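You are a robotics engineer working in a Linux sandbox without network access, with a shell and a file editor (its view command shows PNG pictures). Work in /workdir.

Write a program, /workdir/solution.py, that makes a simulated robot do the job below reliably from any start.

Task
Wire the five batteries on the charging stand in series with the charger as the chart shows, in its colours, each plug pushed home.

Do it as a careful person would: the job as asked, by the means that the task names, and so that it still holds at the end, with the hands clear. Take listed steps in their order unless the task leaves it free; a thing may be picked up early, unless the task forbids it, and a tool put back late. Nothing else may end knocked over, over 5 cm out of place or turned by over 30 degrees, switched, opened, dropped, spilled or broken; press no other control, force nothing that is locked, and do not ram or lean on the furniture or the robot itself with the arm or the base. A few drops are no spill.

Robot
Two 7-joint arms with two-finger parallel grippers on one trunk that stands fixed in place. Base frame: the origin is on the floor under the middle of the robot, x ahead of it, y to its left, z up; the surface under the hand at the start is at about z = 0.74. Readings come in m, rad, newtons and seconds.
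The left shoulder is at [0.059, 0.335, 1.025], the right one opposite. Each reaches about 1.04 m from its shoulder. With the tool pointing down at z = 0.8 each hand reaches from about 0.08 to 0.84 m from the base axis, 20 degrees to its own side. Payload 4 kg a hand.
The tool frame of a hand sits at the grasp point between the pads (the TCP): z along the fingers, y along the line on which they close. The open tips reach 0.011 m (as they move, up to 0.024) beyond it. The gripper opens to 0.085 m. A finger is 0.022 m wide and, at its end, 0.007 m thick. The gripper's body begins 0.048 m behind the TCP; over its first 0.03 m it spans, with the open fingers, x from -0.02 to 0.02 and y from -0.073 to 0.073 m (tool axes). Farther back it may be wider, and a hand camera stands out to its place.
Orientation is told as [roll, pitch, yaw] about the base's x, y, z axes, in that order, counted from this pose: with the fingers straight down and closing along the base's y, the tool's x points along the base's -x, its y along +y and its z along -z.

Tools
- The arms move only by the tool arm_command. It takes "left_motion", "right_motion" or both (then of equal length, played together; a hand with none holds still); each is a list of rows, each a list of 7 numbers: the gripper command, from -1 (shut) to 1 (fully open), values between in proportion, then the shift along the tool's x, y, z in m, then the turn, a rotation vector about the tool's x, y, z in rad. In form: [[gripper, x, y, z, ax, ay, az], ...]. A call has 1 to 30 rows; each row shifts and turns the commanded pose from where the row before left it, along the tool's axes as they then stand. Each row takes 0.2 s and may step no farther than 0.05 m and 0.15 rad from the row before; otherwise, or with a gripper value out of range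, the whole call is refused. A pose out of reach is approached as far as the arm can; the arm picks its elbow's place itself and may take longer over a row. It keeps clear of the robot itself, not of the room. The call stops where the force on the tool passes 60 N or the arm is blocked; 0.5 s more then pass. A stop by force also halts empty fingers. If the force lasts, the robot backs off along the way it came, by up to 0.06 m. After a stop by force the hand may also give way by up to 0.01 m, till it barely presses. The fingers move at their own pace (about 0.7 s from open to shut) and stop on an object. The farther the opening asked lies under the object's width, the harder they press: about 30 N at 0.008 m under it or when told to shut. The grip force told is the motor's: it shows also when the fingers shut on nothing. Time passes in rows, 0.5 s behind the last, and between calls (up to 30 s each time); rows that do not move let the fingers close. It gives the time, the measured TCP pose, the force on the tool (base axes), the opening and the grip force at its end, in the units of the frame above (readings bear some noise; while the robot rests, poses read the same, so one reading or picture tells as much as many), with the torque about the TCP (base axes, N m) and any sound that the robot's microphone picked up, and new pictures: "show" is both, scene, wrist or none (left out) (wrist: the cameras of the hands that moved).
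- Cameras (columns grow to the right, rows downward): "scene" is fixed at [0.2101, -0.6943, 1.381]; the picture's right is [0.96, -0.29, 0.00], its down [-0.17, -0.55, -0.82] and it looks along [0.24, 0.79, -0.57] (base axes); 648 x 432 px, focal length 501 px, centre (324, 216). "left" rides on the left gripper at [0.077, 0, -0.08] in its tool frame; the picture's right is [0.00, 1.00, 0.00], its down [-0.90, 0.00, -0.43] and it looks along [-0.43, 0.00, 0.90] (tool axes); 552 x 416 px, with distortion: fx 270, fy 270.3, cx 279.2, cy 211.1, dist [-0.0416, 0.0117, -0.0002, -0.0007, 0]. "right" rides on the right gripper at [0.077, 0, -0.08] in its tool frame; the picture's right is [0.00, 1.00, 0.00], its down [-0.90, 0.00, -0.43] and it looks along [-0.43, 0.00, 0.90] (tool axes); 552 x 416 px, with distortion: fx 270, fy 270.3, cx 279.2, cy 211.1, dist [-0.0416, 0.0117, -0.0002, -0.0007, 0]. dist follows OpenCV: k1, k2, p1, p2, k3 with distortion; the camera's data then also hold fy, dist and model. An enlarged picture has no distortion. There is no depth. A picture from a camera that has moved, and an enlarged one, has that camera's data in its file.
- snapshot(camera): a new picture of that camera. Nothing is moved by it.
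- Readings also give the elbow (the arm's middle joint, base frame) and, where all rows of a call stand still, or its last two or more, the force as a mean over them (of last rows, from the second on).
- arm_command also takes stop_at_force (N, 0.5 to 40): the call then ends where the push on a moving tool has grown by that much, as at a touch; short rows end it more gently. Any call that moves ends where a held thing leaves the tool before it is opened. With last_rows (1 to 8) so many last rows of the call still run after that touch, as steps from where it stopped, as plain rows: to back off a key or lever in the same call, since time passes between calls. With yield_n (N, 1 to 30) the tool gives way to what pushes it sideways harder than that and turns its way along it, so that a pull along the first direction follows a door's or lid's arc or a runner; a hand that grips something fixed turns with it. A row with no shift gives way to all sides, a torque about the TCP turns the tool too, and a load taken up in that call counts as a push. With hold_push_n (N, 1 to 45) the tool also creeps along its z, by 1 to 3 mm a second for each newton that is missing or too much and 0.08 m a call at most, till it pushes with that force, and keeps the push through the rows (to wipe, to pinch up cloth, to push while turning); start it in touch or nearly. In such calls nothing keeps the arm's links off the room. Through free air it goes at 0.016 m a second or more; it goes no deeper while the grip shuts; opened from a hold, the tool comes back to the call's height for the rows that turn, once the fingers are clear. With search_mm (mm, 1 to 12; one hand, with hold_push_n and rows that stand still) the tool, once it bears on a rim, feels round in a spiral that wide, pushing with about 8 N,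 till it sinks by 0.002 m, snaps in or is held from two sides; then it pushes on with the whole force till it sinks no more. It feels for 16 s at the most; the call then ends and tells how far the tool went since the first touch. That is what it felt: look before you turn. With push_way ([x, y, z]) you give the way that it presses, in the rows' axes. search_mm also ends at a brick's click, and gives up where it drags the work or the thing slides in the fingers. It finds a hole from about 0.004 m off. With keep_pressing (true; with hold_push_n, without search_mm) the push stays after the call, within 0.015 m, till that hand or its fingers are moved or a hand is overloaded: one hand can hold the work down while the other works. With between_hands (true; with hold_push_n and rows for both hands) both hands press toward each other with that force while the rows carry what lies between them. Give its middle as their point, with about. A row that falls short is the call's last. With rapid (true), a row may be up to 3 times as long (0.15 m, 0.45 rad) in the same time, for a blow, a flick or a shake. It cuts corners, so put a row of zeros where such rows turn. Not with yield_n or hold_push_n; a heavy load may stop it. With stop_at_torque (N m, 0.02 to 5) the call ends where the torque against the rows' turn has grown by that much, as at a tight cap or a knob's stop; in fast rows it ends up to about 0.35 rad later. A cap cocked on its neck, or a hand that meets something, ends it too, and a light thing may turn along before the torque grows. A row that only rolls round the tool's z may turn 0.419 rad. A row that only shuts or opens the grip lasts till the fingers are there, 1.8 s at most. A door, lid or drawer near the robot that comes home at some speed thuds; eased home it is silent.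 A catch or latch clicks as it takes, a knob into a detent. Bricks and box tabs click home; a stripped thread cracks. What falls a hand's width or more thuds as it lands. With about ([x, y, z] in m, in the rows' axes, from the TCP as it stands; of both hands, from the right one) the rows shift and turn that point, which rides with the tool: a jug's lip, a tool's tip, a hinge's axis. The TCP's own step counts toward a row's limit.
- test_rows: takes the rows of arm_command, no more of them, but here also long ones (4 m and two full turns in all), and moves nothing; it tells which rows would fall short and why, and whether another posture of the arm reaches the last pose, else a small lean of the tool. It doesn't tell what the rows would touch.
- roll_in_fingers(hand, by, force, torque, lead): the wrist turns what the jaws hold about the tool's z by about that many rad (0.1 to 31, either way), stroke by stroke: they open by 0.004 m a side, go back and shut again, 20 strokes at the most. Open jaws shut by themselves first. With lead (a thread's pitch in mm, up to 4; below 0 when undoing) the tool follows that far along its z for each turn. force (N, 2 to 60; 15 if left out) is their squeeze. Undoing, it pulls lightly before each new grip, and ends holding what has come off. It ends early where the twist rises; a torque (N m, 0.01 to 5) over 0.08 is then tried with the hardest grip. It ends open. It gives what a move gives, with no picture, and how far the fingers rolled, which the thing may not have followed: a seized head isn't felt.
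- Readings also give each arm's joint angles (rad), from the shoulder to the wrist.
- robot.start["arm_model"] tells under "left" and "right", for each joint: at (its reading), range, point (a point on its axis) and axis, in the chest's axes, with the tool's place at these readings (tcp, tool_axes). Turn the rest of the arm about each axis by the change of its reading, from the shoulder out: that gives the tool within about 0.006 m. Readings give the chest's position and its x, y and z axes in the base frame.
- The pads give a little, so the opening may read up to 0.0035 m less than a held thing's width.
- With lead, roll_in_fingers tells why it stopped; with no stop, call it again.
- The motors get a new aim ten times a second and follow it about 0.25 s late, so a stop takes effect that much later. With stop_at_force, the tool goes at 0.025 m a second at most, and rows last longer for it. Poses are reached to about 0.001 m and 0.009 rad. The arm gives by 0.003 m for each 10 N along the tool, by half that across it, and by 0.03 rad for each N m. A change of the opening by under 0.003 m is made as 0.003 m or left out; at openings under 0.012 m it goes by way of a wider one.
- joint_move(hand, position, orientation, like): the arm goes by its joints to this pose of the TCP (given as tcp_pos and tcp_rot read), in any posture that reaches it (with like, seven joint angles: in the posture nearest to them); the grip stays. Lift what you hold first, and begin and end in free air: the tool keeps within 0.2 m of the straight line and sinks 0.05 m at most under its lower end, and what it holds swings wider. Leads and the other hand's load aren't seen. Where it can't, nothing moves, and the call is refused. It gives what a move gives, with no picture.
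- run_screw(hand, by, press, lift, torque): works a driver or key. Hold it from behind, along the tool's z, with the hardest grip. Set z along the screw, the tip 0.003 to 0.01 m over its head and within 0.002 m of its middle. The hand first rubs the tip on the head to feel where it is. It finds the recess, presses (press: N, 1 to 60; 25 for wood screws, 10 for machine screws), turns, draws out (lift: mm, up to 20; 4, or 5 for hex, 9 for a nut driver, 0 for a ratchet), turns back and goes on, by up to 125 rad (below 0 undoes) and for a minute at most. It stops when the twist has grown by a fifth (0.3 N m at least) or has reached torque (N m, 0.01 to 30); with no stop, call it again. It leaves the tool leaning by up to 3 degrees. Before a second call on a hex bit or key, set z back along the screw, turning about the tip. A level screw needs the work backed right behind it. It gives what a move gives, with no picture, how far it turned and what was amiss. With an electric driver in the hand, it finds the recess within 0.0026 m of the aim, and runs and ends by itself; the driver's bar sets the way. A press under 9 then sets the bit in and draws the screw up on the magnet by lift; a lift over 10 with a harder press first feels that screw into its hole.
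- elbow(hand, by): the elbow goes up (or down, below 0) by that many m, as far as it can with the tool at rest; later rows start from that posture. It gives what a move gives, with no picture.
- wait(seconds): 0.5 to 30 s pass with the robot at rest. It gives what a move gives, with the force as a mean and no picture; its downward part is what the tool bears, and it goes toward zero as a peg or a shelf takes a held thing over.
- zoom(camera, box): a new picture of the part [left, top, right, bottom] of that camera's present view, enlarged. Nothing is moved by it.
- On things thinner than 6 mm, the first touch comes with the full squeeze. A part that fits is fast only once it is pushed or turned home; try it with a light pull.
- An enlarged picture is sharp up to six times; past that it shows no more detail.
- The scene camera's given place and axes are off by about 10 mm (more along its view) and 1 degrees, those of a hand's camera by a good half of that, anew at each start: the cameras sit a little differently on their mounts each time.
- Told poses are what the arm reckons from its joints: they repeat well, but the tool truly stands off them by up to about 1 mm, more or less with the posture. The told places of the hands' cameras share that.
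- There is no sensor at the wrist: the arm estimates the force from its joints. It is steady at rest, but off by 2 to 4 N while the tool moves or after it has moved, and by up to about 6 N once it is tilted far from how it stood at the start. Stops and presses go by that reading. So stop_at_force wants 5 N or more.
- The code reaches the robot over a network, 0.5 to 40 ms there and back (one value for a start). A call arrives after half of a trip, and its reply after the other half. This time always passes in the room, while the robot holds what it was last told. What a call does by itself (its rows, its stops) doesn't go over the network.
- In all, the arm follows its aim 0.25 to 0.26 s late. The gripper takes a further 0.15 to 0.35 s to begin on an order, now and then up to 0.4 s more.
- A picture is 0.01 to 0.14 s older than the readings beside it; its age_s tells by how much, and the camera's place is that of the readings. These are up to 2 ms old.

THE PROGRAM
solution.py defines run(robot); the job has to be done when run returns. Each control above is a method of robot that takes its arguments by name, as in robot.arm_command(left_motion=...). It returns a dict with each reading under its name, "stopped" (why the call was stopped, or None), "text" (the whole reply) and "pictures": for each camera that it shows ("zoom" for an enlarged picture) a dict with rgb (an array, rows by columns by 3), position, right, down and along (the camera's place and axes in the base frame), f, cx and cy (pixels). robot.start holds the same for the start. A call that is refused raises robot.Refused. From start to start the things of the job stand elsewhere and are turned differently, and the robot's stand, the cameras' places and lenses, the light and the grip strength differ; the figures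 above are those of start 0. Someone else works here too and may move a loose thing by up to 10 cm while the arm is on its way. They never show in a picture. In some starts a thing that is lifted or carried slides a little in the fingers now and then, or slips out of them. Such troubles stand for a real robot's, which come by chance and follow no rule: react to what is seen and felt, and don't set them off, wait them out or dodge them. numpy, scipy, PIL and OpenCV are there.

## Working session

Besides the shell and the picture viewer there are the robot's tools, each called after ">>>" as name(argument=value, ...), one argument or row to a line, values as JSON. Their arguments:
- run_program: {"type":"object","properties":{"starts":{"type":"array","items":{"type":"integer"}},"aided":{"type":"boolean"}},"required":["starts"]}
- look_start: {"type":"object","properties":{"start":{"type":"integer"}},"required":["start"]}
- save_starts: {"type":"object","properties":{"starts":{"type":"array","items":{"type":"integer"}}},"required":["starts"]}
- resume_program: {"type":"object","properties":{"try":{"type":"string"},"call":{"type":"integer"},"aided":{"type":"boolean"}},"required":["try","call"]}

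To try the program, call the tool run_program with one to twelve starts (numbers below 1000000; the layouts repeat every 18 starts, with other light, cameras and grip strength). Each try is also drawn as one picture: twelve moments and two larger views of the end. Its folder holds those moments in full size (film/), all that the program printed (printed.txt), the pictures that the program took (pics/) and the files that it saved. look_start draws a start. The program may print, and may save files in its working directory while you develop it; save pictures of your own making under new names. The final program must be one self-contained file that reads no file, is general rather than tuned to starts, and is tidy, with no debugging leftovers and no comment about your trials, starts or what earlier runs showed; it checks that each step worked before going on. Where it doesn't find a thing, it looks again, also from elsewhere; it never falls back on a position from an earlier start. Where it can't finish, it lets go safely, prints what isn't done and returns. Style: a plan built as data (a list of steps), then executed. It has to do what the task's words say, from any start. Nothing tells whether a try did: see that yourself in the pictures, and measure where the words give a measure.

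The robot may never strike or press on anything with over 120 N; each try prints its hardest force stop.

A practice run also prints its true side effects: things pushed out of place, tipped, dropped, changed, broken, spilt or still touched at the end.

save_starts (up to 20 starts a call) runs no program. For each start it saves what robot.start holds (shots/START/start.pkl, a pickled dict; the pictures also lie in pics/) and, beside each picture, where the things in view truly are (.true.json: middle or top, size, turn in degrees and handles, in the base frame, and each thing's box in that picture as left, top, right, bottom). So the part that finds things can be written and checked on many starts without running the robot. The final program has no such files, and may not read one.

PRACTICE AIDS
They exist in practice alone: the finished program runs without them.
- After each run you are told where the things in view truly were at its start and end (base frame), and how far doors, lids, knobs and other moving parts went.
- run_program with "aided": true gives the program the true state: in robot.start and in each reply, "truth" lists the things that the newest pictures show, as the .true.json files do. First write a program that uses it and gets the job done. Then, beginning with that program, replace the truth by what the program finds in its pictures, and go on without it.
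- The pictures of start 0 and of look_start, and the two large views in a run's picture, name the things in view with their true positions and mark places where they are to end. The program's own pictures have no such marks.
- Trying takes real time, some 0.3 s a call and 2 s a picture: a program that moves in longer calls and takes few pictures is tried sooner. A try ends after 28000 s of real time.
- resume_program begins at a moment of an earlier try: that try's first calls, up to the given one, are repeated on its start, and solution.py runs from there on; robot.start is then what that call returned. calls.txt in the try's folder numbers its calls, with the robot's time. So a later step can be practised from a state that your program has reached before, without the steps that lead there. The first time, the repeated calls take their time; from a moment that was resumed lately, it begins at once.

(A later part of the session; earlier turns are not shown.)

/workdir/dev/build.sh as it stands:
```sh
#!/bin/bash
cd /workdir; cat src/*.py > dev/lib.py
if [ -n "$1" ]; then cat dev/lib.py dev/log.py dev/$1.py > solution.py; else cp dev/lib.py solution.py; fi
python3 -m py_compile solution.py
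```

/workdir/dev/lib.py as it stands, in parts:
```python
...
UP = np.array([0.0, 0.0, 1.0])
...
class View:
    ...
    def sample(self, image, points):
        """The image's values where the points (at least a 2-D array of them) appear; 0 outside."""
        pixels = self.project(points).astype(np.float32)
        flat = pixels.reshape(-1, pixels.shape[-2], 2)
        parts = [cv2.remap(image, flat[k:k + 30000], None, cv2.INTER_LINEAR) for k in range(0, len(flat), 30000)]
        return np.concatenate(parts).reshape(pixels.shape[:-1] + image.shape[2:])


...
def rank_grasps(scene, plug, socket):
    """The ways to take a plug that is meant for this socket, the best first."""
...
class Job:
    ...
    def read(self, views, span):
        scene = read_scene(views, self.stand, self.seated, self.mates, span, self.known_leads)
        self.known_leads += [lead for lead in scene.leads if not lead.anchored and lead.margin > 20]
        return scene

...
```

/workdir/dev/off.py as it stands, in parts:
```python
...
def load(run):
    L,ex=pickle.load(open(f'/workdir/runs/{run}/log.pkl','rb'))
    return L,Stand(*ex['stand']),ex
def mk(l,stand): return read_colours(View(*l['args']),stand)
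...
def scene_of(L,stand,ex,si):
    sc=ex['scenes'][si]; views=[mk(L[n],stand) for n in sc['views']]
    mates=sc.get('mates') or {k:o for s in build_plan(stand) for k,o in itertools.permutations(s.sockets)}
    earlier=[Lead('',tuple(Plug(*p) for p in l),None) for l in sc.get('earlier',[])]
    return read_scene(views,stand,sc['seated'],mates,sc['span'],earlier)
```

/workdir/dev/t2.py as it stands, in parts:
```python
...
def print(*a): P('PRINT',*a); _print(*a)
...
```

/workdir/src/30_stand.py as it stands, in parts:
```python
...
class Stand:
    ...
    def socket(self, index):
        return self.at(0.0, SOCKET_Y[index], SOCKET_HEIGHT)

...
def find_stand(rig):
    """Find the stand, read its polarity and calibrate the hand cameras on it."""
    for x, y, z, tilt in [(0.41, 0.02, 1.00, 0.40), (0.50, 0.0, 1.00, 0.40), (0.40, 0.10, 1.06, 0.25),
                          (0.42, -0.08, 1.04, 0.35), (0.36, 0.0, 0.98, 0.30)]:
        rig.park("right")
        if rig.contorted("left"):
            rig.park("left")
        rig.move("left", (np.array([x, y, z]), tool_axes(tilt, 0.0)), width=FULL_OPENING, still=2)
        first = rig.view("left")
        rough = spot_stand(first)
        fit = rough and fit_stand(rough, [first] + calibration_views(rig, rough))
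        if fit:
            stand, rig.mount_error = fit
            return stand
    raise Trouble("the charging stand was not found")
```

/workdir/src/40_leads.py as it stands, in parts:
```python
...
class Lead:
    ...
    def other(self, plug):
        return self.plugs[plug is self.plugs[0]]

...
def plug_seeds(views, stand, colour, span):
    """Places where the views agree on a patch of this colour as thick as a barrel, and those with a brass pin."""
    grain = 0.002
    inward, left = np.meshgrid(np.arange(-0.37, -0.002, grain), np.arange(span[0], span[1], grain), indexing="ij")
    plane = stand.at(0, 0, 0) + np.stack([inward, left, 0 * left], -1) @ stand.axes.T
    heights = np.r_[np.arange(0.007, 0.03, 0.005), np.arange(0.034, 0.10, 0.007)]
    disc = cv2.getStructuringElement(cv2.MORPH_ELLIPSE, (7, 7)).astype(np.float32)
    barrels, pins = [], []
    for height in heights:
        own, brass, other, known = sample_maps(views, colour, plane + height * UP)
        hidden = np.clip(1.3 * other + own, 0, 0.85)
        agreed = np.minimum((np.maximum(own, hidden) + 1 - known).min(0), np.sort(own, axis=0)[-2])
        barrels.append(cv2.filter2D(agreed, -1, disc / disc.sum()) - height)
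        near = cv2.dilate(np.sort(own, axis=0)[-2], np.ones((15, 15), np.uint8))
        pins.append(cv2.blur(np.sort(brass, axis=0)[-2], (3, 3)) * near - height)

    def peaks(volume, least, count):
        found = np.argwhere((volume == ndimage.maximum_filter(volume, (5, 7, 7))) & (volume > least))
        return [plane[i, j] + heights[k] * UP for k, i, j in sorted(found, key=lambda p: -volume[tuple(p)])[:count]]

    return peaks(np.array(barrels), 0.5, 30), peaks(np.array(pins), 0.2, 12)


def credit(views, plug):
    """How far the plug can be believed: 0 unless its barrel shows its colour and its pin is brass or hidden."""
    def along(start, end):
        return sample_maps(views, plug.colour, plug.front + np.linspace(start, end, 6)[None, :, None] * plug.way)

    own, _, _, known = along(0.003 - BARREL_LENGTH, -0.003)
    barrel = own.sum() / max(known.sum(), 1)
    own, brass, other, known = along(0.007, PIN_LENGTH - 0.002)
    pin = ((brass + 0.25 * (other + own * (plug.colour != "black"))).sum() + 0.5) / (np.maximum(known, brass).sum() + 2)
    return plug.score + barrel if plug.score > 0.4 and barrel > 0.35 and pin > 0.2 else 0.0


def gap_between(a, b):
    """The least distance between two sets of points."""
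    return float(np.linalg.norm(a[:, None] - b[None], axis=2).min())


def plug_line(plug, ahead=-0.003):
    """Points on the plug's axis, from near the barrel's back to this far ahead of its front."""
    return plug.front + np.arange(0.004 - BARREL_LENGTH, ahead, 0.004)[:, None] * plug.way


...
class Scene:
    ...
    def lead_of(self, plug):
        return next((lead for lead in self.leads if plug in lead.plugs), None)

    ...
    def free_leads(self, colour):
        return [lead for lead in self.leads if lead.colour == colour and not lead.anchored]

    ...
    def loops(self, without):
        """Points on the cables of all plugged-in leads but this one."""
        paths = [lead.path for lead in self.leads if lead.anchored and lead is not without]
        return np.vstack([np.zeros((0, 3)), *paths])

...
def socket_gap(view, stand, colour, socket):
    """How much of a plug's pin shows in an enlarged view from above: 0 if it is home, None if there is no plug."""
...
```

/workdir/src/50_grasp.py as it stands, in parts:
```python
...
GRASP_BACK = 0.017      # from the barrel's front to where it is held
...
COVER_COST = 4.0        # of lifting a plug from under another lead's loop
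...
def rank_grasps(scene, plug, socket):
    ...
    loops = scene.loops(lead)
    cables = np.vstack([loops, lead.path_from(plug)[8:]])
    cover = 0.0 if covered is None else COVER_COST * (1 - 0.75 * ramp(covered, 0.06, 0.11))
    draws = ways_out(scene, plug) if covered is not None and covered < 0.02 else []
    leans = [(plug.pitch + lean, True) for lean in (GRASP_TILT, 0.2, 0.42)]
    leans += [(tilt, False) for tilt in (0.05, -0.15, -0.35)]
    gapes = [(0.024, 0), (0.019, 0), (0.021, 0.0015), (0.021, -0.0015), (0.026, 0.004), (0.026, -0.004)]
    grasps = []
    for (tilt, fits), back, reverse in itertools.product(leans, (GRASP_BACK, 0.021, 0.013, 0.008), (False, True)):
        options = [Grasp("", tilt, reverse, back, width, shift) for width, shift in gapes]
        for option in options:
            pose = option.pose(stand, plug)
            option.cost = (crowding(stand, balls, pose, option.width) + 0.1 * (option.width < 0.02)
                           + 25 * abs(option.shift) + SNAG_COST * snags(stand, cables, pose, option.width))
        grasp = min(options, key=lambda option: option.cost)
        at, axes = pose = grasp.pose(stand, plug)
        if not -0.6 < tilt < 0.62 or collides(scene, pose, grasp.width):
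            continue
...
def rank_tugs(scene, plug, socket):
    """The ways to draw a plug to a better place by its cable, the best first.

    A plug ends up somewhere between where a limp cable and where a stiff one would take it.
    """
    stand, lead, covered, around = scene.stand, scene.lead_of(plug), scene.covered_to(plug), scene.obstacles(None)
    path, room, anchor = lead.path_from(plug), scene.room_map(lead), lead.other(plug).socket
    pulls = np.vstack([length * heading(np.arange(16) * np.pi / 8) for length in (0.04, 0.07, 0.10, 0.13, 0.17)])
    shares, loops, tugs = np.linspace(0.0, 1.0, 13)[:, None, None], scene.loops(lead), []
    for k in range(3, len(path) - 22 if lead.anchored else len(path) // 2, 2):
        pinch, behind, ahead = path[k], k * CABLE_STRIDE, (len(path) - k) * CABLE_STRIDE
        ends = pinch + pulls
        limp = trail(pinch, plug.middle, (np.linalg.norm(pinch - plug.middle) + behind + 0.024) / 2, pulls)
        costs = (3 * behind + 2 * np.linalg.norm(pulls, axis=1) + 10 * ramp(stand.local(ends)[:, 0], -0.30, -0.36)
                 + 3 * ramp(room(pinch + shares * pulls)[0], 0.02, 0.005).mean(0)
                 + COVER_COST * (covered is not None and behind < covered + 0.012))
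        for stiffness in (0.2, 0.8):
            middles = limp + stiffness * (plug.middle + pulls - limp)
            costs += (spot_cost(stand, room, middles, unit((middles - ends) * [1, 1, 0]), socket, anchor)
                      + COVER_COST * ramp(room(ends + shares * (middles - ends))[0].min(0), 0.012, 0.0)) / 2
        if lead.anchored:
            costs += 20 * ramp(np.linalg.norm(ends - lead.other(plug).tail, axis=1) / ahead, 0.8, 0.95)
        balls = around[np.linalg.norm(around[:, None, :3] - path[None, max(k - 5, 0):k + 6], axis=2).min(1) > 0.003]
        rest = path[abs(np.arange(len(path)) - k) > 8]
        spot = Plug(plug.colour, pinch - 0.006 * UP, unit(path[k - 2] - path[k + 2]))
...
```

```bash
cd /workdir && python3 - <<'E'
import re
p='/workdir/src/30_stand.py'; s=open(p).read()
s=s.replace("""    for x, y, z, tilt in [(0.41, 0.02, 1.00, 0.40), (0.50, 0.0, 1.00, 0.40), (0.40, 0.10, 1.06, 0.25),
                          (0.42, -0.08, 1.04, 0.35), (0.36, 0.0, 0.98, 0.30)]:""","""    for x, y, z, tilt in [(0.41, 0.008, 1.04, 0.42), (0.50, 0.0, 1.00, 0.40), (0.41, 0.02, 1.00, 0.40),
                          (0.40, 0.10, 1.06, 0.25), (0.42, -0.08, 1.04, 0.35)]:""")
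open(p,'w').write(s)
E
grep "TUG\|MOVE\|PRINT\|LAID\|inserted" runs/026_start21006/log.txt | cut -c1-210; cat dev/o33.py dev/o13.py
```

```text
[  73s c43 v20] MOVE 1.2s blu(0.498,0.054,0.748 y-3 p0 s0.82) -> 6 left cov None tilt 0.30 back 0.017 w 0.024 sh 0.0000 rev 0 dir 1 cost 0.01 
[ 106s c58 v21] inserted snap True
[ 112s c64 v24] MOVE 0.2s blu(0.506,0.105,0.747 y26 p0 s0.82) -> 4 left cov None tilt 0.30 back 0.017 w 0.024 sh 0.0000 rev 0 dir 1 cost -0.01 
[ 140s c79 v25] inserted snap True
[ 145s c85 v28] MOVE 0.8s blu(0.417,0.005,0.747 y16 p0 s0.84) -> 5 left cov None tilt 0.30 back 0.017 w 0.024 sh 0.0000 rev 0 dir 1 cost 0.00 
[ 174s c100 v29] inserted snap True
[ 180s c106 v32] MOVE 0.3s blu(0.454,-0.061,0.747 y-57 p0 s0.82) -> 7 right cov 0.105 tilt 0.30 back 0.017 w 0.024 sh 0.0000 rev 0 dir 1 cost 1.29 
[ 217s c123 v33] inserted snap True
[ 227s c130 v36] MOVE 0.7s blu(0.371,0.213,0.748 y16 p0 s0.83) -> 3 right cov None tilt 0.30 back 0.021 w 0.021 sh -0.0015 rev 0 dir 1 cost 1.23 
[ 261s c148 v37] inserted snap True
[ 272s c155 v40] MOVE 0.3s blu(0.363,0.276,0.747 y89 p-3 s0.80) -> 2 left cov None tilt 0.24 back 0.017 w 0.024 sh 0.0000 rev 0 dir 1 cost -0.05 
[ 300s c170 v41] inserted snap True
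[ 310s c177 v44] MOVE 0.8s blu(0.425,-0.223,0.748 y-15 p0 s0.77) -> 8 right cov None tilt 0.20 back 0.017 w 0.024 sh 0.0000 rev 0 dir 1 cost 0.07 
[ 338s c192 v45] inserted snap True
[ 343s c198 v48] MOVE 0.3s blu(0.412,-0.245,0.748 y-57 p0 s0.75) -> 10 right cov None tilt 0.30 back 0.017 w 0.024 sh 0.0000 rev 0 dir 1 cost -0.06 
[ 375s c215 v49] inserted snap True
[ 381s c221 v52] MOVE 0.7s bla(0.378,-0.098,0.749 y39 p5 s0.63) -> 11 left cov 0.0 tilt 0.52 back 0.021 w 0.021 sh 0.0015 rev 0 dir 1 cost 0.93 DRAW [-0.0219  0.0121]
[ 409s c230 v53] PRINT The black plug for minus of the charger: something is in the way of the fingers. Looking again.
[ 420s c237 v56] TUG 3.0s bla(0.378,-0.099,0.747 y41 p0 s0.63) -> 11 right cov 0.0 pinch [ 0.3015 -0.1664  0.7651] pull [ 0.0651 -0.1571  0.    ] yaw -0.56 cost 1.60
[ 458s c252 v59] TUG 2.8s bla(0.431,-0.245,0.747 y52 p0 s0.57) -> 9 right cov None pinch [ 0.3673 -0.2917  0.7651] pull [0.0283 0.0283 0.    ] yaw -0.24 cost 0.80
[ 491s c266 v62] TUG 2.8s bla(0.481,-0.249,0.749 y13 p5 s0.62) -> 9 right cov None pinch [ 0.3908 -0.2693  0.7651] pull [-0.0283  0.0283  0.    ] yaw -0.24 cost 0.83
[ 524s c280 v65] TUG 2.8s bla(0.443,-0.213,0.747 y34 p0 s0.60) -> 11 right cov None pinch [ 0.3619 -0.2703  0.7651] pull [-0.   -0.04  0.  ] yaw -0.54 cost 0.98
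[ 558s c294 v68] TUG 2.1s bla(0.434,-0.243,0.747 y45 p0 s0.60) -> 9 right cov None pinch [ 0.3555 -0.2853  0.7651] pull [0.0153 0.037  0.    ] yaw -0.21 cost 0.69
[ 589s c308 v71] TUG 3.1s bla(0.455,-0.222,0.747 y33 p0 s0.62) -> 9 right cov None pinch [ 0.3692 -0.2499  0.7651] pull [-0.0283  0.0283  0.    ] yaw -0.07 cost 0.68
[ 621s c322 v74] TUG 2.8s bla(0.431,-0.208,0.747 y24 p0 s0.61) -> 11 left cov None pinch [ 0.3023 -0.2603  0.7651] pull [-0.0283 -0.0283  0.    ] yaw 0.23 cost 0.65
[ 677s c340 v77] TUG 4.6s bla(0.396,-0.227,0.747 y32 p0 s0.62) -> 9 left cov None pinch [ 0.3    -0.2527  0.7651] pull [0.   0.04 0.  ] yaw 3.23 cost 0.62
[ 726s c356 v80] MOVE 2.7s bla(0.403,-0.211,0.747 y20 p0 s0.65) -> 9 left cov None tilt 0.30 back 0.017 w 0.021 sh 0.0015 rev 0 dir 1 cost 3.54 
[ 747s c364 v81] PRINT The black plug for minus of battery 5: something is in the way of the fingers. Looking again.
[ 759s c371 v84] TUG 3.3s bla(0.404,-0.212,0.747 y18 p-3 s0.65) -> 11 left cov None pinch [ 0.2894 -0.2443  0.7673] pull [ 0.0153 -0.037   0.    ] yaw 0.14 cost 0.69
[ 816s c389 v87] TUG 2.5s bla(0.405,-0.222,0.747 y35 p0 s0.64) -> 9 left cov None pinch [ 0.2827 -0.2502  0.7651] pull [0.0153 0.037  0.    ] yaw -0.06 cost 0.71
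[ 859s c405 v90] MOVE 3.3s bla(0.423,-0.253,0.748 y-22 p0 s0.66) -> 9 right cov None tilt 0.20 back 0.017 w 0.021 sh -0.0015 rev 0 dir 1 cost 3.13 
[ 876s c412 v91] PRINT The black plug for minus of battery 5: something is in the way of the fingers. Looking again.
[ 882s c418 v94] MOVE 1.9s bla(0.423,-0.214,0.747 y21 p0 s0.73) -> 11 right cov None tilt 0.20 back 0.017 w 0.021 sh 0.0015 rev 0 dir 1 cost 1.09 
[ 910s c433 v95] inserted snap True
[ 916s c439 v98] TUG 1.7s bla(0.519,-0.258,0.747 y-29 p0 s0.83) -> 9 left cov None pinch [ 0.452  -0.2187  0.7673] pull [-0.0919 -0.0919  0.    ] yaw -0.52 cost 2.17
[ 964s c455 v101] MOVE 0.4s bla(0.345,-0.286,0.746 y-124 p0 s0.80) -> 9 right cov None tilt 0.30 back 0.017 w 0.024 sh 0.0000 rev 0 dir 1 cost -0.05 
[1032s c504 v102] LAID
[1032s c504 v102] PRINT The black plug for minus of battery 5: the plug did not snap home. Looking again.
[1042s c511 v105] MOVE 2.5s red(0.429,0.239,0.747 y8 p0 s0.86) -> 0 left cov None tilt 0.20 back 0.017 w 0.024 sh 0.0000 rev 0 dir 1 cost 0.02 
[1073s c527 v106] inserted snap True
[1079s c533 v109] MOVE 0.5s red(0.448,0.199,0.748 y-58 p0 s0.78) -> 1 left cov 0.0 tilt 0.30 back 0.017 w 0.024 sh 0.0000 rev 1 dir 1 cost 0.71 DRAW [-0.0207  0.0342]
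[1112s c549 v110] inserted snap True
[1176s c622 v157] MOVE 0.5s bla(0.446,-0.176,0.746 y20 p0 s0.75) -> 9 right cov None tilt 0.30 back 0.017 w 0.024 sh 0.0000 rev 0 dir 1 cost 0.17 
[1204s c637 v158] inserted snap True
[1270s c711 v206] PRINT All twelve plugs are home, wired as the chart shows.
# o33.py RUN scene:x,y ... crops around a point, with drawn plugs
exec(open('/workdir/dev/off.py').read())
run=sys.argv[1]; L,stand,ex=load(run); ims=[]; half=float(sys.argv[2])
for a in sys.argv[3:]:
    si,xy=a.split(':'); s=scene_of(L,stand,ex,int(si)); P=np.array([*map(float,xy.split(',')),0.747])
    print(si,[(p.colour,p.front,round(np.degrees(p.yaw)),round(np.degrees(p.pitch)),round(p.score,2)) for p in s.plugs if p.socket is None and s.lead_of(p)])
    for v in s.views[:3]:
        z=4; im=draw(v,[p for p in s.plugs if p.socket is None],[],z); u,w=(v.project(P)*z).astype(int); h=int(half*v.f/np.linalg.norm(P-v.position)*z)
        im=cv2.copyMakeBorder(im,h,h,h,h,cv2.BORDER_CONSTANT)[w:w+2*h,u:u+2*h]
        im=cv2.resize(im,(440,440),interpolation=cv2.INTER_AREA); cv2.putText(im,si,(5,20),0,.6,(255,255,0),2); ims.append(im)
grid(ims,3)
# replay choices: o13.py RUN [scene indices]
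exec(open('/workdir/dev/off.py').read())
import re
run=sys.argv[1]; L,stand,ex=load(run); log=open(f'/workdir/runs/{run}/log.txt').read().split('\n')
plan=build_plan(stand)
for si in (map(int,sys.argv[2:]) if len(sys.argv)>2 else range(1,len(ex['scenes']))):
    i=[i for i,l in enumerate(log) if f' scene{si} ' in l][0]; old=log[i+1]
    m=re.search(r'\((-?[\d.]+),(-?[\d.]+).*-> (\d+)',old)
    if not m: continue
    step=[s for s in plan if int(m[3]) in s.sockets][0]; step.near=float(m[2])-stand.middle[1]
    sc=scene_of(L,stand,ex,si)
    job=Job.__new__(Job); job.stand=stand; job.seated=ex['scenes'][si]['seated']; job.mates=ex['scenes'][si]['mates']; job.failures=[]; job.tugs=0; job.random=np.random.default_rng(0); job.hand='left'
    t=time.time(); r=job.choose(step,sc)
    print(run,si,'OLD',re.sub(r' z|tilt.*sh','',old[old.index(']')+2:])[:150])
    if r is None: print('   none'); continue
    p,k,g=r
    print('    NEW %.1fs'%(time.time()-t),p.front[:2],k,g.hand,'cov',sc.covered_to(p),*(('TUG',g.pose[0],g.pull[:2]) if isinstance(g,Tug) else ('MOVE tilt %.2f back %.3f rev %d dir %d'%(g.tilt,g.back,g.reverse,g.direct),g.draw)),'cost %.2f'%g.cost)
```

```bash
cd /workdir && grep -n " scene" runs/026_start21006/log.txt | sed -n 10,24p | cut -c1-200; python3 dev/o33.py 026_start21006 0.06 9:0.365,-0.11 11:0.465,-0.245 14:0.44,-0.23
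```

```text
82:[ 381s c221 v52] scene9 3.8s bla(0.394,-0.133,0.746 y6 p0 s0.66)-bla(0.378,-0.098,0.749 y39 p5 s0.63) m100 LONE ['blu(0.511,0.147,0.799 y174 p-6 s0.62)']
90:[ 420s c237 v56] scene10 3.8s bla(0.395,-0.136,0.749 y4 p6 s0.67)-bla(0.378,-0.099,0.747 y41 p0 s0.63) m102 LONE ['blu(0.511,0.145,0.800 y-178 p4 s0.61)']
93:[ 458s c252 v59] scene11 6.8s bla(0.451,-0.265,0.747 y18 p0 s0.62)-bla(0.431,-0.245,0.747 y52 p0 s0.57) m79 LONE ['blu(0.495,-0.065,0.843 y-178 p-1 s0.51)']
96:[ 491s c266 v62] scene12 6.2s bla(0.481,-0.249,0.749 y13 p5 s0.62)-bla(0.465,-0.227,0.747 y44 p0 s0.60) m81 LONE []
99:[ 524s c280 v65] scene13 5.7s bla(0.454,-0.237,0.749 y4 p5 s0.62)-bla(0.443,-0.213,0.747 y34 p0 s0.60) m80 LONE []
102:[ 558s c294 v68] scene14 5.1s bla(0.451,-0.263,0.747 y14 p0 s0.62)-bla(0.434,-0.243,0.747 y45 p0 s0.60) m100 LONE []
105:[ 589s c308 v71] scene15 4.9s bla(0.467,-0.250,0.749 y-1 p6 s0.62)-bla(0.455,-0.222,0.747 y33 p0 s0.62) m81 LONE []
108:[ 621s c322 v74] scene16 4.3s bla(0.438,-0.234,0.749 y-7 p5 s0.61)-bla(0.431,-0.208,0.747 y24 p0 s0.61) m81 LONE []
113:[ 677s c340 v77] scene17 6.3s bla(0.408,-0.250,0.748 y2 p0 s0.63)-bla(0.396,-0.227,0.747 y32 p0 s0.62) m81 LONE ['blu(0.492,-0.072,0.846 y-177 p9 s0.58)']
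116:[ 726s c356 v80] scene18 4.1s bla(0.403,-0.243,0.750 y-19 p6 s0.66)-bla(0.403,-0.211,0.747 y20 p0 s0.65) m84 LONE []
123:[ 759s c371 v84] scene19 4.9s bla(0.403,-0.242,0.750 y-18 p6 s0.65)-bla(0.404,-0.212,0.747 y18 p-3 s0.65) m104 LONE []
127:[ 816s c389 v87] scene20 4.4s bla(0.415,-0.250,0.748 y-1 p0 s0.65)-bla(0.405,-0.222,0.747 y35 p0 s0.64) m82 LONE []
131:[ 859s c405 v90] scene21 4.5s bla(0.423,-0.253,0.748 y-22 p0 s0.66)-bla(0.424,-0.219,0.747 y18 p0 s0.66) m84 LONE ['blu(0.493,-0.073,0.845 y-179 p3 s0.59)']
137:[ 882s c418 v94] scene22 5.3s bla(0.424,-0.253,0.750 y-20 p6 s0.75)-bla(0.423,-0.214,0.747 y21 p0 s0.73) m108 LONE []
146:[ 916s c439 v98] scene23 4.5s @11-bla(0.519,-0.258,0.747 y-29 p0 s0.83) m101 LONE []
9 [('black', array([ 0.3934, -0.1334,  0.7466]), 7, 0, 0.71), ('black', array([ 0.3777, -0.0973,  0.7466]), 43, 0, 0.65)]
11 [('black', array([ 0.4505, -0.2643,  0.748 ]), 20, 0, 0.71), ('black', array([ 0.4311, -0.2452,  0.7468]), 53, 0, 0.67)]
14 [('black', array([ 0.4333, -0.2432,  0.7469]), 45, 0, 0.7), ('black', array([ 0.4507, -0.2631,  0.7478]), 15, 0, 0.7)]
```

View /workdir/pics/m.png

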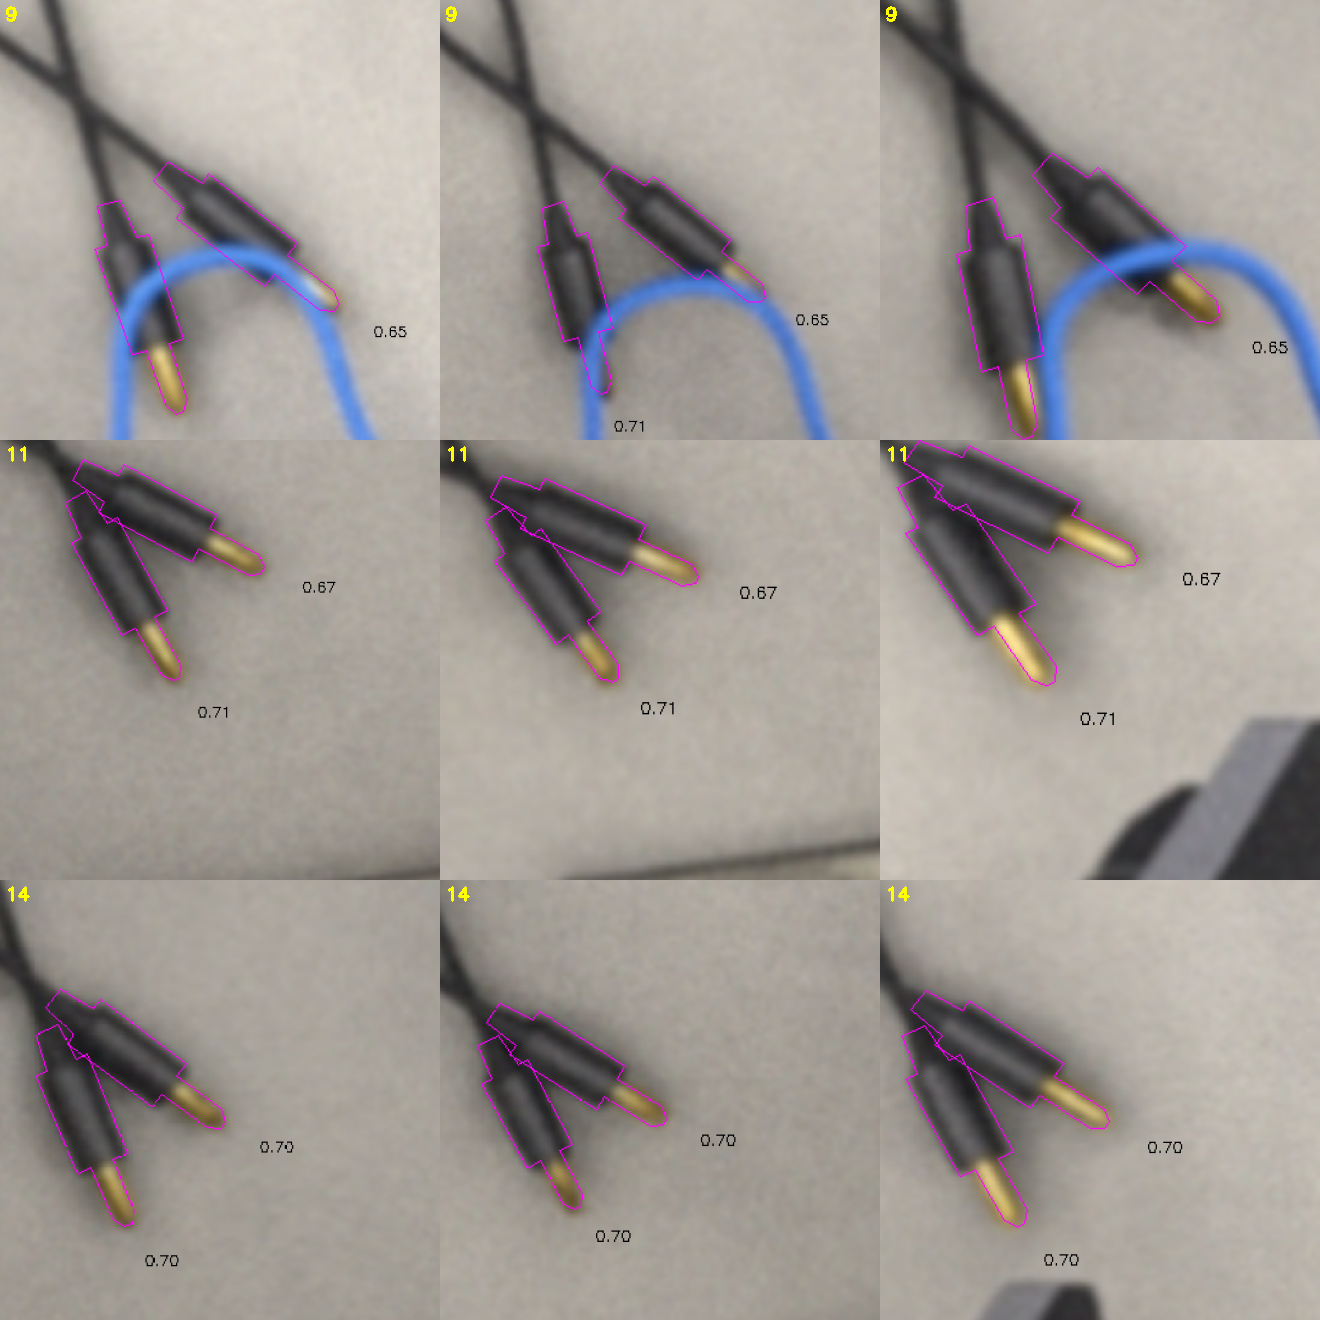

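```bash
cd /workdir && python3 - <<'E'
p='/workdir/src/50_grasp.py'; s=open(p).read()
s=s.replace("""    for (tilt, fits), back, reverse in itertools.product(leans, (GRASP_BACK, 0.021, 0.013, 0.008), (False, True)):
""","""    backs = (GRASP_BACK, 0.021, 0.013, 0.008, 0.001)
    for (tilt, fits), back, reverse in itertools.product(leans, backs, (False, True)):
""")
s=s.replace("""    A plug ends up somewhere between where a limp cable and where a stiff one would take it.
    \"\"\"
""","""    A plug ends up somewhere between where a limp cable and where a stiff one would take it. If it lies against
    the lead's other plug, that one mostly comes along.
    \"\"\"
""")
s=s.replace("""    shares, loops, tugs = np.linspace(0.0, 1.0, 13)[:, None, None], scene.loops(lead), []
""","""    shares, loops, tugs = np.linspace(0.0, 1.0, 13)[:, None, None], scene.loops(lead), []
    paired = covered is None and gap_between(plug_line(plug), plug_line(lead.other(plug))) < 0.02
""")
s=s.replace("""                 + COVER_COST * (covered is not None and behind < covered + 0.012))
""","""                 + COVER_COST * (covered is not None and behind < covered + 0.012) + 2.5 * paired)
""")
open(p,'w').write(s)
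E
python3 dev/o13.py 026_start21006 11 12 13 14 15 16 17 18 19 20 21 22
```

```text
026_start21006 11 OLD TUG 2.8s bla(0.431,-0.245,0.747 y52 p0 s0.57) -> 9 right cov None pinch [ 0.3673 -0.2917  0.7651] pull [0.0283 0.0283 0.    ] yaw -0.24 cost 0.80
    NEW 3.0s [ 0.4311 -0.2452] 9 right cov None TUG [ 0.3579 -0.2951  0.7651] [0.   0.04] cost 3.30
026_start21006 12 OLD TUG 2.8s bla(0.481,-0.249,0.749 y13 p5 s0.62) -> 9 right cov None pinch [ 0.3908 -0.2693  0.7651] pull [-0.0283  0.0283  0.    ] yaw -0.24 cost 0.83
    NEW 2.3s [ 0.4649 -0.2272] 9 right cov None TUG [ 0.3864 -0.2706  0.7651] [-0.0283  0.0283] cost 3.07
026_start21006 13 OLD TUG 2.8s bla(0.443,-0.213,0.747 y34 p0 s0.60) -> 11 right cov None pinch [ 0.3619 -0.2703  0.7651] pull [-0.   -0.04  0.  ] yaw -0.54 cost 0.98
    NEW 3.3s [ 0.4426 -0.2127] 11 right cov None TUG [ 0.3671 -0.2665  0.7659] [-0.   -0.04] cost 3.30
026_start21006 14 OLD TUG 2.1s bla(0.434,-0.243,0.747 y45 p0 s0.60) -> 9 right cov None pinch [ 0.3555 -0.2853  0.7651] pull [0.0153 0.037  0.    ] yaw -0.21 cost 0.69
    NEW 2.1s [ 0.4507 -0.2631] 9 right cov None TUG [ 0.3542 -0.2864  0.7651] [0.   0.04] cost 3.30
026_start21006 15 OLD TUG 3.1s bla(0.455,-0.222,0.747 y33 p0 s0.62) -> 9 right cov None pinch [ 0.3692 -0.2499  0.7651] pull [-0.0283  0.0283  0.    ] yaw -0.07 cost 0.68
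    NEW 2.0s [ 0.4668 -0.25  ] 9 right cov None MOVE tilt 0.05 back 0.001 rev 0 dir 0 None cost 3.60
026_start21006 16 OLD TUG 2.8s bla(0.431,-0.208,0.747 y24 p0 s0.61) -> 11 left cov None pinch [ 0.3023 -0.2603  0.7651] pull [-0.0283 -0.0283  0.    ] yaw 0.23 cost 0.65
    NEW 2.2s [ 0.4307 -0.2074] 11 left cov None TUG [ 0.3364 -0.2506  0.7651] [-0.037  -0.0153] cost 3.16
026_start21006 17 OLD TUG 4.6s bla(0.396,-0.227,0.747 y32 p0 s0.62) -> 9 left cov None pinch [ 0.3    -0.2527  0.7651] pull [0.   0.04 0.  ] yaw 3.23 cost 0.62
    NEW 2.2s [ 0.4075 -0.2501] 9 left cov None TUG [ 0.3051 -0.2512  0.7651] [0.04 0.  ] cost 3.07
026_start21006 18 OLD MOVE 2.7s bla(0.403,-0.211,0.747 y20 p0 s0.65) -> 9 left cov None  0.0015 rev 0 dir 1 cost 3.54 
    NEW 2.2s [ 0.4031 -0.211 ] 11 right cov None MOVE tilt -0.15 back 0.001 rev 0 dir 0 None cost 3.52
026_start21006 19 OLD TUG 3.3s bla(0.404,-0.212,0.747 y18 p-3 s0.65) -> 11 left cov None pinch [ 0.2894 -0.2443  0.7673] pull [ 0.0153 -0.037   0.    ] yaw 0.14 cost 0.69
    NEW 2.3s [ 0.4037 -0.2121] 11 left cov None TUG [ 0.3153 -0.2402  0.7663] [0.04 0.  ] cost 2.95
026_start21006 20 OLD TUG 2.5s bla(0.405,-0.222,0.747 y35 p0 s0.64) -> 9 left cov None pinch [ 0.2827 -0.2502  0.7651] pull [0.0153 0.037  0.    ] yaw -0.06 cost 0.71
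    NEW 2.9s [ 0.4149 -0.2497] 9 left cov None TUG [ 0.3223 -0.2481  0.7651] [0.04 0.  ] cost 3.08
026_start21006 21 OLD MOVE 3.3s bla(0.423,-0.253,0.748 y-22 p0 s0.66) -> 9 right cov None  -0.0015 rev 0 dir 1 cost 3.13 
    NEW 2.4s [ 0.423  -0.2525] 9 left cov None MOVE tilt 0.43 back 0.017 rev 0 dir 1 None cost 3.16
026_start21006 22 OLD MOVE 1.9s bla(0.423,-0.214,0.747 y21 p0 s0.73) -> 11 right cov None  0.0015 rev 0 dir 1 cost 1.09 
    NEW 0.6s [ 0.4224 -0.2142] 11 right cov None MOVE tilt 0.20 back 0.017 rev 0 dir 1 None cost 1.09
```

```bash
cd /workdir && cat > dev/o35.py <<'E'
exec(open('/workdir/dev/off.py').read())
run=sys.argv[1]; L,stand,ex=load(run); col=sys.argv[2]; k=int(sys.argv[3])
for si in map(int,sys.argv[4:]):
    sc=scene_of(L,stand,ex,si)
    for l in sc.free_leads(col):
        for p in l.plugs:
            gs=rank_grasps(sc,p,k); seen={}
            for g in gs: seen.setdefault((g.back,g.direct),g)
            print(si,p.front,round(np.degrees(p.yaw)),round(np.degrees(p.pitch)),' | '.join('b%.3f d%d %.1f(w%.3f s%.4f t%.2f)'%(g.back,g.direct,g.cost,g.width,g.shift,g.tilt) for g in list(seen.values())[:4]))
E
python3 dev/o35.py 026_start21006 black 9 11 12 13 14 16 17 19 20
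```

```text
11 [ 0.4505 -0.2643  0.748 ] 20 0 b0.001 d0 4.5(w0.021 s-0.0015 t0.20) | b0.017 d1 5.2(w0.021 s-0.0015 t0.20) | b0.021 d1 5.4(w0.021 s-0.0015 t0.20) | b0.008 d0 6.4(w0.021 s-0.0015 t0.20)
11 [ 0.4311 -0.2452  0.7468] 53 0 b0.017 d1 5.2(w0.021 s-0.0015 t0.20) | b0.021 d1 6.0(w0.021 s-0.0015 t0.20) | b0.001 d0 6.4(w0.021 s-0.0015 t-0.15) | b0.013 d0 7.7(w0.021 s0.0015 t-0.35)
12 [ 0.4649 -0.2272  0.7467] 44 0 b0.017 d1 4.9(w0.021 s-0.0015 t0.30) | b0.021 d1 5.6(w0.021 s-0.0015 t0.30) | b0.001 d0 6.3(w0.021 s-0.0015 t0.20) | b0.013 d0 7.6(w0.021 s-0.0015 t0.20)
12 [ 0.481  -0.249   0.7493] 14 6 b0.001 d0 4.6(w0.021 s-0.0015 t0.05) | b0.017 d1 5.1(w0.021 s-0.0015 t0.31) | b0.021 d1 5.2(w0.021 s-0.0015 t0.31) | b0.008 d0 6.4(w0.021 s-0.0015 t0.05)
13 [ 0.4542 -0.2368  0.7492] 5 7 b0.001 d0 4.9(w0.021 s-0.0015 t0.05) | b0.017 d1 5.1(w0.021 s-0.0015 t0.42) | b0.021 d1 5.4(w0.021 s-0.0015 t0.42) | b0.008 d0 6.7(w0.021 s-0.0015 t0.05)
13 [ 0.4426 -0.2127  0.7464] 35 -4 b0.017 d1 4.9(w0.021 s0.0015 t0.23) | b0.021 d1 5.7(w0.021 s0.0015 t0.23) | b0.001 d0 6.1(w0.021 s0.0015 t0.13) | b0.013 d0 7.6(w0.021 s0.0015 t0.13)
14 [ 0.4507 -0.2631  0.7478] 15 0 b0.001 d0 4.5(w0.024 s0.0000 t0.05) | b0.017 d1 5.3(w0.024 s0.0000 t0.20) | b0.021 d1 5.4(w0.024 s0.0000 t0.20) | b0.008 d0 6.4(w0.024 s0.0000 t0.05)
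14 [ 0.4333 -0.2432  0.7469] 45 0 b0.017 d1 5.5(w0.021 s-0.0015 t0.20) | b0.021 d1 6.4(w0.021 s-0.0015 t0.20) | b0.001 d0 7.0(w0.021 s-0.0015 t0.05) | b0.013 d0 7.9(w0.021 s-0.0015 t-0.15)
16 [ 0.438  -0.2334  0.7505] -7 9 b0.001 d0 4.7(w0.021 s-0.0015 t0.05) | b0.017 d1 5.1(w0.021 s-0.0015 t0.47) | b0.021 d1 5.4(w0.021 s-0.0015 t0.47) | b0.008 d0 6.5(w0.021 s-0.0015 t0.05)
16 [ 0.4307 -0.2074  0.7472] 25 0 b0.017 d1 4.7(w0.021 s0.0015 t0.20) | b0.021 d1 5.5(w0.021 s0.0015 t0.20) | b0.001 d0 5.9(w0.021 s0.0015 t0.05) | b0.013 d0 7.4(w0.021 s0.0015 t0.05)
17 [ 0.396  -0.2266  0.747 ] 33 0 b0.017 d1 5.7(w0.021 s0.0015 t0.20) | b0.021 d1 6.4(w0.021 s0.0015 t0.20) | b0.001 d0 6.5(w0.021 s0.0015 t0.05) | b0.013 d0 7.8(w0.021 s0.0015 t0.05)
17 [ 0.4075 -0.2501  0.7496] 3 7 b0.001 d0 4.8(w0.024 s0.0000 t0.05) | b0.017 d1 5.3(w0.024 s0.0000 t0.43) | b0.021 d1 5.5(w0.024 s0.0000 t0.43) | b0.008 d0 6.7(w0.024 s0.0000 t0.05)
19 [ 0.4034 -0.242   0.7506] -19 8 b0.017 d1 3.9(w0.021 s-0.0015 t0.43) | b0.001 d0 4.1(w0.021 s-0.0015 t0.05) | b0.021 d1 4.6(w0.021 s-0.0015 t0.43) | b0.008 d0 6.0(w0.021 s-0.0015 t0.05)
19 [ 0.4037 -0.2121  0.7478] 18 0 b0.017 d1 4.0(w0.021 s0.0015 t0.30) | b0.001 d0 4.1(w0.021 s0.0015 t-0.15) | b0.021 d1 4.5(w0.021 s0.0015 t0.30) | b0.008 d0 6.0(w0.021 s0.0015 t0.05)
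20 [ 0.4048 -0.2221  0.7471] 36 0 b0.017 d1 4.7(w0.021 s0.0015 t0.20) | b0.001 d0 4.8(w0.021 s0.0015 t0.05) | b0.021 d1 5.5(w0.021 s0.0015 t0.20) | b0.008 d0 6.8(w0.021 s0.0015 t0.05)
20 [ 0.4149 -0.2497  0.7491] -1 6 b0.001 d0 4.0(w0.021 s-0.0015 t0.05) | b0.017 d1 4.3(w0.021 s-0.0015 t0.40) | b0.021 d1 4.7(w0.021 s-0.0015 t0.40) | b0.008 d0 5.9(w0.021 s-0.0015 t0.05)
```

```bash
cd /workdir && sed -i 's/backs = (GRASP_BACK, 0.021, 0.013, 0.008, 0.001)/backs = (GRASP_BACK, 0.021, 0.013, 0.006, -0.004)/' src/50_grasp.py && python3 dev/o35.py 026_start21006 black 9 11 12 14 17 | cut -c1-150; python3 dev/o13.py 026_start21006 9 10 11 12 13 14 15 16 17 18 19 20 21 | grep NEW
```

```text
11 [ 0.4505 -0.2643  0.748 ] 20 0 b-0.004 d0 3.6(w0.024 s0.0000 t0.20) | b0.017 d1 5.2(w0.021 s-0.0015 t0.20) | b0.021 d1 5.4(w0.021 s-0.0015 t0.20) |
11 [ 0.4311 -0.2452  0.7468] 53 0 b-0.004 d0 5.0(w0.021 s-0.0015 t-0.15) | b0.017 d1 5.2(w0.021 s-0.0015 t0.20) | b0.021 d1 6.0(w0.021 s-0.0015 t0.20)
12 [ 0.4649 -0.2272  0.7467] 44 0 b0.017 d1 4.9(w0.021 s-0.0015 t0.30) | b-0.004 d0 5.2(w0.021 s0.0015 t0.05) | b0.021 d1 5.6(w0.021 s-0.0015 t0.30) |
12 [ 0.481  -0.249   0.7493] 14 6 b-0.004 d0 3.6(w0.024 s0.0000 t0.05) | b0.017 d1 5.1(w0.021 s-0.0015 t0.31) | b0.021 d1 5.2(w0.021 s-0.0015 t0.31) |
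14 [ 0.4507 -0.2631  0.7478] 15 0 b-0.004 d0 3.6(w0.024 s0.0000 t0.20) | b0.017 d1 5.3(w0.024 s0.0000 t0.20) | b0.021 d1 5.4(w0.024 s0.0000 t0.20) | b
14 [ 0.4333 -0.2432  0.7469] 45 0 b0.017 d1 5.5(w0.021 s-0.0015 t0.20) | b-0.004 d0 5.7(w0.021 s-0.0015 t0.05) | b0.021 d1 6.4(w0.021 s-0.0015 t0.20) 
17 [ 0.396  -0.2266  0.747 ] 33 0 b-0.004 d0 5.3(w0.021 s0.0015 t-0.15) | b0.017 d1 5.7(w0.021 s0.0015 t0.20) | b0.021 d1 6.4(w0.021 s0.0015 t0.20) | 
17 [ 0.4075 -0.2501  0.7496] 3 7 b-0.004 d0 3.6(w0.024 s0.0000 t0.05) | b0.017 d1 5.3(w0.024 s0.0000 t0.43) | b0.021 d1 5.5(w0.024 s0.0000 t0.43) | b0
    NEW 0.9s [ 0.3777 -0.0973] 11 left cov 0.0 MOVE tilt 0.42 back 0.021 rev 0 dir 1 [-0.0247 -0.0037  0.    ] cost 1.05
    NEW 1.6s [ 0.3787 -0.0985] 11 left cov 0.0 MOVE tilt 0.51 back 0.021 rev 0 dir 1 [-0.022   0.0119  0.    ] cost 0.83
    NEW 1.7s [ 0.4311 -0.2452] 9 right cov None TUG [ 0.3579 -0.2951  0.7651] [0.   0.04] cost 3.30
    NEW 1.7s [ 0.4649 -0.2272] 9 right cov None TUG [ 0.3864 -0.2706  0.7651] [-0.0283  0.0283] cost 3.07
    NEW 2.4s [ 0.4542 -0.2368] 9 right cov None MOVE tilt 0.05 back -0.004 rev 0 dir 0 None cost 3.82
    NEW 2.4s [ 0.4507 -0.2631] 9 right cov None MOVE tilt 0.20 back -0.004 rev 0 dir 0 None cost 3.58
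    NEW 3.5s [ 0.4668 -0.25  ] 9 left cov None MOVE tilt 0.43 back -0.004 rev 0 dir 0 None cost 3.68
    NEW 4.1s [ 0.4307 -0.2074] 11 left cov None TUG [ 0.3364 -0.2506  0.7651] [-0.037  -0.0153] cost 3.16
    NEW 3.2s [ 0.4075 -0.2501] 9 left cov None MOVE tilt 0.33 back -0.004 rev 0 dir 0 None cost 3.76
    NEW 3.8s [ 0.4031 -0.211 ] 11 right cov None MOVE tilt -0.15 back -0.004 rev 0 dir 0 None cost 3.55
    NEW 2.6s [ 0.4037 -0.2121] 11 right cov None MOVE tilt 0.05 back -0.004 rev 0 dir 0 None cost 3.58
    NEW 3.1s [ 0.4149 -0.2497] 9 left cov None MOVE tilt 0.40 back -0.004 rev 0 dir 0 None cost 3.73
    NEW 3.4s [ 0.423  -0.2525] 9 left cov None MOVE tilt 0.43 back 0.017 rev 0 dir 1 None cost 3.16
```

```bash
cd /workdir && cat > dev/o36.py <<'E'
# replay zoomed gap checks
exec(open('/workdir/dev/off.py').read())
for d in sorted(glob.glob('/workdir/runs/'+sys.argv[1]+'*/log.pkl')):
    run=d.split('/')[-2]
    try: L,stand,ex=load(run)
    except KeyError: continue
    out=[];mx=[]
    for ns,c,k in ex['gaps']:
        v=mk(L[ns[0]],stand); g=socket_gap(v,stand,c,k)
        o, a = np.arange(-0.004, 0.018, 0.0001), np.arange(-0.004, 0.0041, 0.0005)
        pts = stand.socket(k) - o[:, None, None] * stand.inward + a[:, None] * stand.left
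        b=np.sort(v.sample(v.maps[c],pts)[...,1],axis=1)[:,-3]
        mx.append(b.max())
        if g!=0: out.append((ns[0],c,k,g))
    print(run,len(ex['gaps']),out,np.sort(mx)[-4:])
E
python3 dev/o36.py 026; python3 dev/o36.py 025; python3 dev/o36.py 023
```

```text
026_start14125 24 [] [0.     0.     0.0776 0.3493]
026_start15134 24 [] [0.     0.     0.     0.1044]
026_start16143 24 [] [0. 0. 0. 0.]
026_start17152 76 [] [0.117  0.1673 0.4108 0.4718]
026_start18161 24 [] [0. 0. 0. 0.]
026_start20002 24 [] [0. 0. 0. 0.]
026_start20016 50 [] [0. 0. 0. 0.]
026_start21006 46 [] [0. 0. 0. 0.]
026_start22016 24 [] [0. 0. 0. 0.]
026_start23018 24 [] [0.     0.     0.     0.1087]
026_start24007 26 [] [0. 0. 0. 0.]
025_start5044 26 [(41, 'blue', 10, 0.0016), (43, 'blue', 10, 0.0017000000000000001)] [0. 0. 1. 1.]
```

```bash
cd /workdir && python3 - <<'E'
p='/workdir/src/40_leads.py'; s=open(p).read()
s=s.replace("""np.meshgrid(np.arange(-0.37, -0.002, grain), np.arange(span[0], span[1], grain), indexing="ij")
""","""np.meshgrid(np.arange(-0.37, 0.05, grain), np.arange(span[0], span[1], grain), indexing="ij")
    free = (inward < -0.003) | (abs(left) > 0.345)
""")
s=s.replace("""        found = np.argwhere((volume == ndimage.maximum_filter(volume, (5, 7, 7))) & (volume > least))
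        return [plane[i, j] + heights[k] * UP for k, i, j in sorted(found, key=lambda p: -volume[tuple(p)])[:count]]

    return peaks(np.array(barrels), 0.5, 30), peaks(np.array(pins), 0.2, 12)
""","""        found = np.argwhere((volume == ndimage.maximum_filter(volume, (5, 7, 7))) & (volume > least))
        return [plane[i, j] + heights[k] * UP for k, i, j in sorted(found, key=lambda p: -volume[tuple(p)])[:count]]

    return peaks(np.array(barrels) * free, 0.5, 30), peaks(np.array(pins) * free, 0.2, 12)
""")
open(p,'w').write(s)
E
cat > dev/o37.py <<'E'
# replay scenes: list leads and lone plugs
exec(open('/workdir/dev/off.py').read())
def f(p): return '@%d'%p.socket if p.socket is not None else '%s(%.3f,%.3f,%.3f s%.2f)'%(p.colour[:3],*p.front,p.score)
for a in sys.argv[1:]:
    run,sis=a.split(':'); L,stand,ex=load(run)
    for si in map(int,sis.split(',')):
        t=time.time(); r=scene_of(L,stand,ex,si)
        print(run,si,'%.1fs'%(time.time()-t),len(r.leads),'min margin %.0f'%min([l.margin for l in r.leads if l.margin] or [0]),'LONE',[f(p) for p in r.plugs if not r.lead_of(p)])
E
python3 dev/o37.py 026_start14125:0,9,10,11,12 026_start17152:0,9,10 026_start22016:0,9,10,11,12 026_start20002:0,10,11
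```

```text
026_start14125 0 23.5s 6 min margin 20 LONE []
026_start14125 9 6.9s 4 min margin 57 LONE ['blu(0.592,-0.119,0.842 s0.60)']
026_start14125 10 6.6s 5 min margin 104 LONE ['blu(0.594,-0.111,0.841 s0.53)', 'blu(0.632,-0.079,0.747 s0.41)', 'red(0.566,0.104,0.770 s0.49)']
026_start14125 11 4.9s 5 min margin 88 LONE ['red(0.568,0.107,0.764 s0.48)', 'blu(0.632,-0.079,0.747 s0.41)']
026_start14125 12 3.9s 4 min margin 102 LONE ['blu(0.593,-0.119,0.846 s0.57)']
026_start17152 0 16.3s 6 min margin 42 LONE []
026_start17152 9 9.5s 6 min margin 58 LONE []
026_start17152 10 3.7s 4 min margin 57 LONE ['blu(0.595,-0.159,0.843 s0.50)']
026_start22016 0 11.8s 6 min margin 42 LONE []
026_start22016 9 4.9s 4 min margin 102 LONE ['blu(0.582,-0.177,0.747 s0.42)', 'blu(0.524,-0.254,0.754 s0.43)']
026_start22016 10 4.9s 5 min margin 88 LONE ['red(0.472,0.012,0.749 s0.79)', 'blu(0.581,-0.179,0.748 s0.41)']
026_start22016 11 3.8s 4 min margin 102 LONE []
026_start22016 12 4.0s 5 min margin 103 LONE ['blu(0.582,-0.042,0.748 s0.42)']
026_start20002 0 14.2s 6 min margin 41 LONE []
026_start20002 10 5.3s 4 min margin 43 LONE ['red(0.392,0.130,0.751 s0.77)']
026_start20002 11 4.1s 4 min margin 43 LONE []
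```

```bash
cd /workdir && sed -i 's/if plug.score > 0.4 and barrel/if plug.score > 0.42 and barrel/' src/40_leads.py && dev/build.sh t2 && python3 -c "print([s%18 for s in [30006,30024,30046,30072,30091,30112,30115,30135,30155,30175,30194,30213]])"
```

```text
[0, 0, 4, 12, 13, 16, 1, 3, 5, 7, 8, 9]
```

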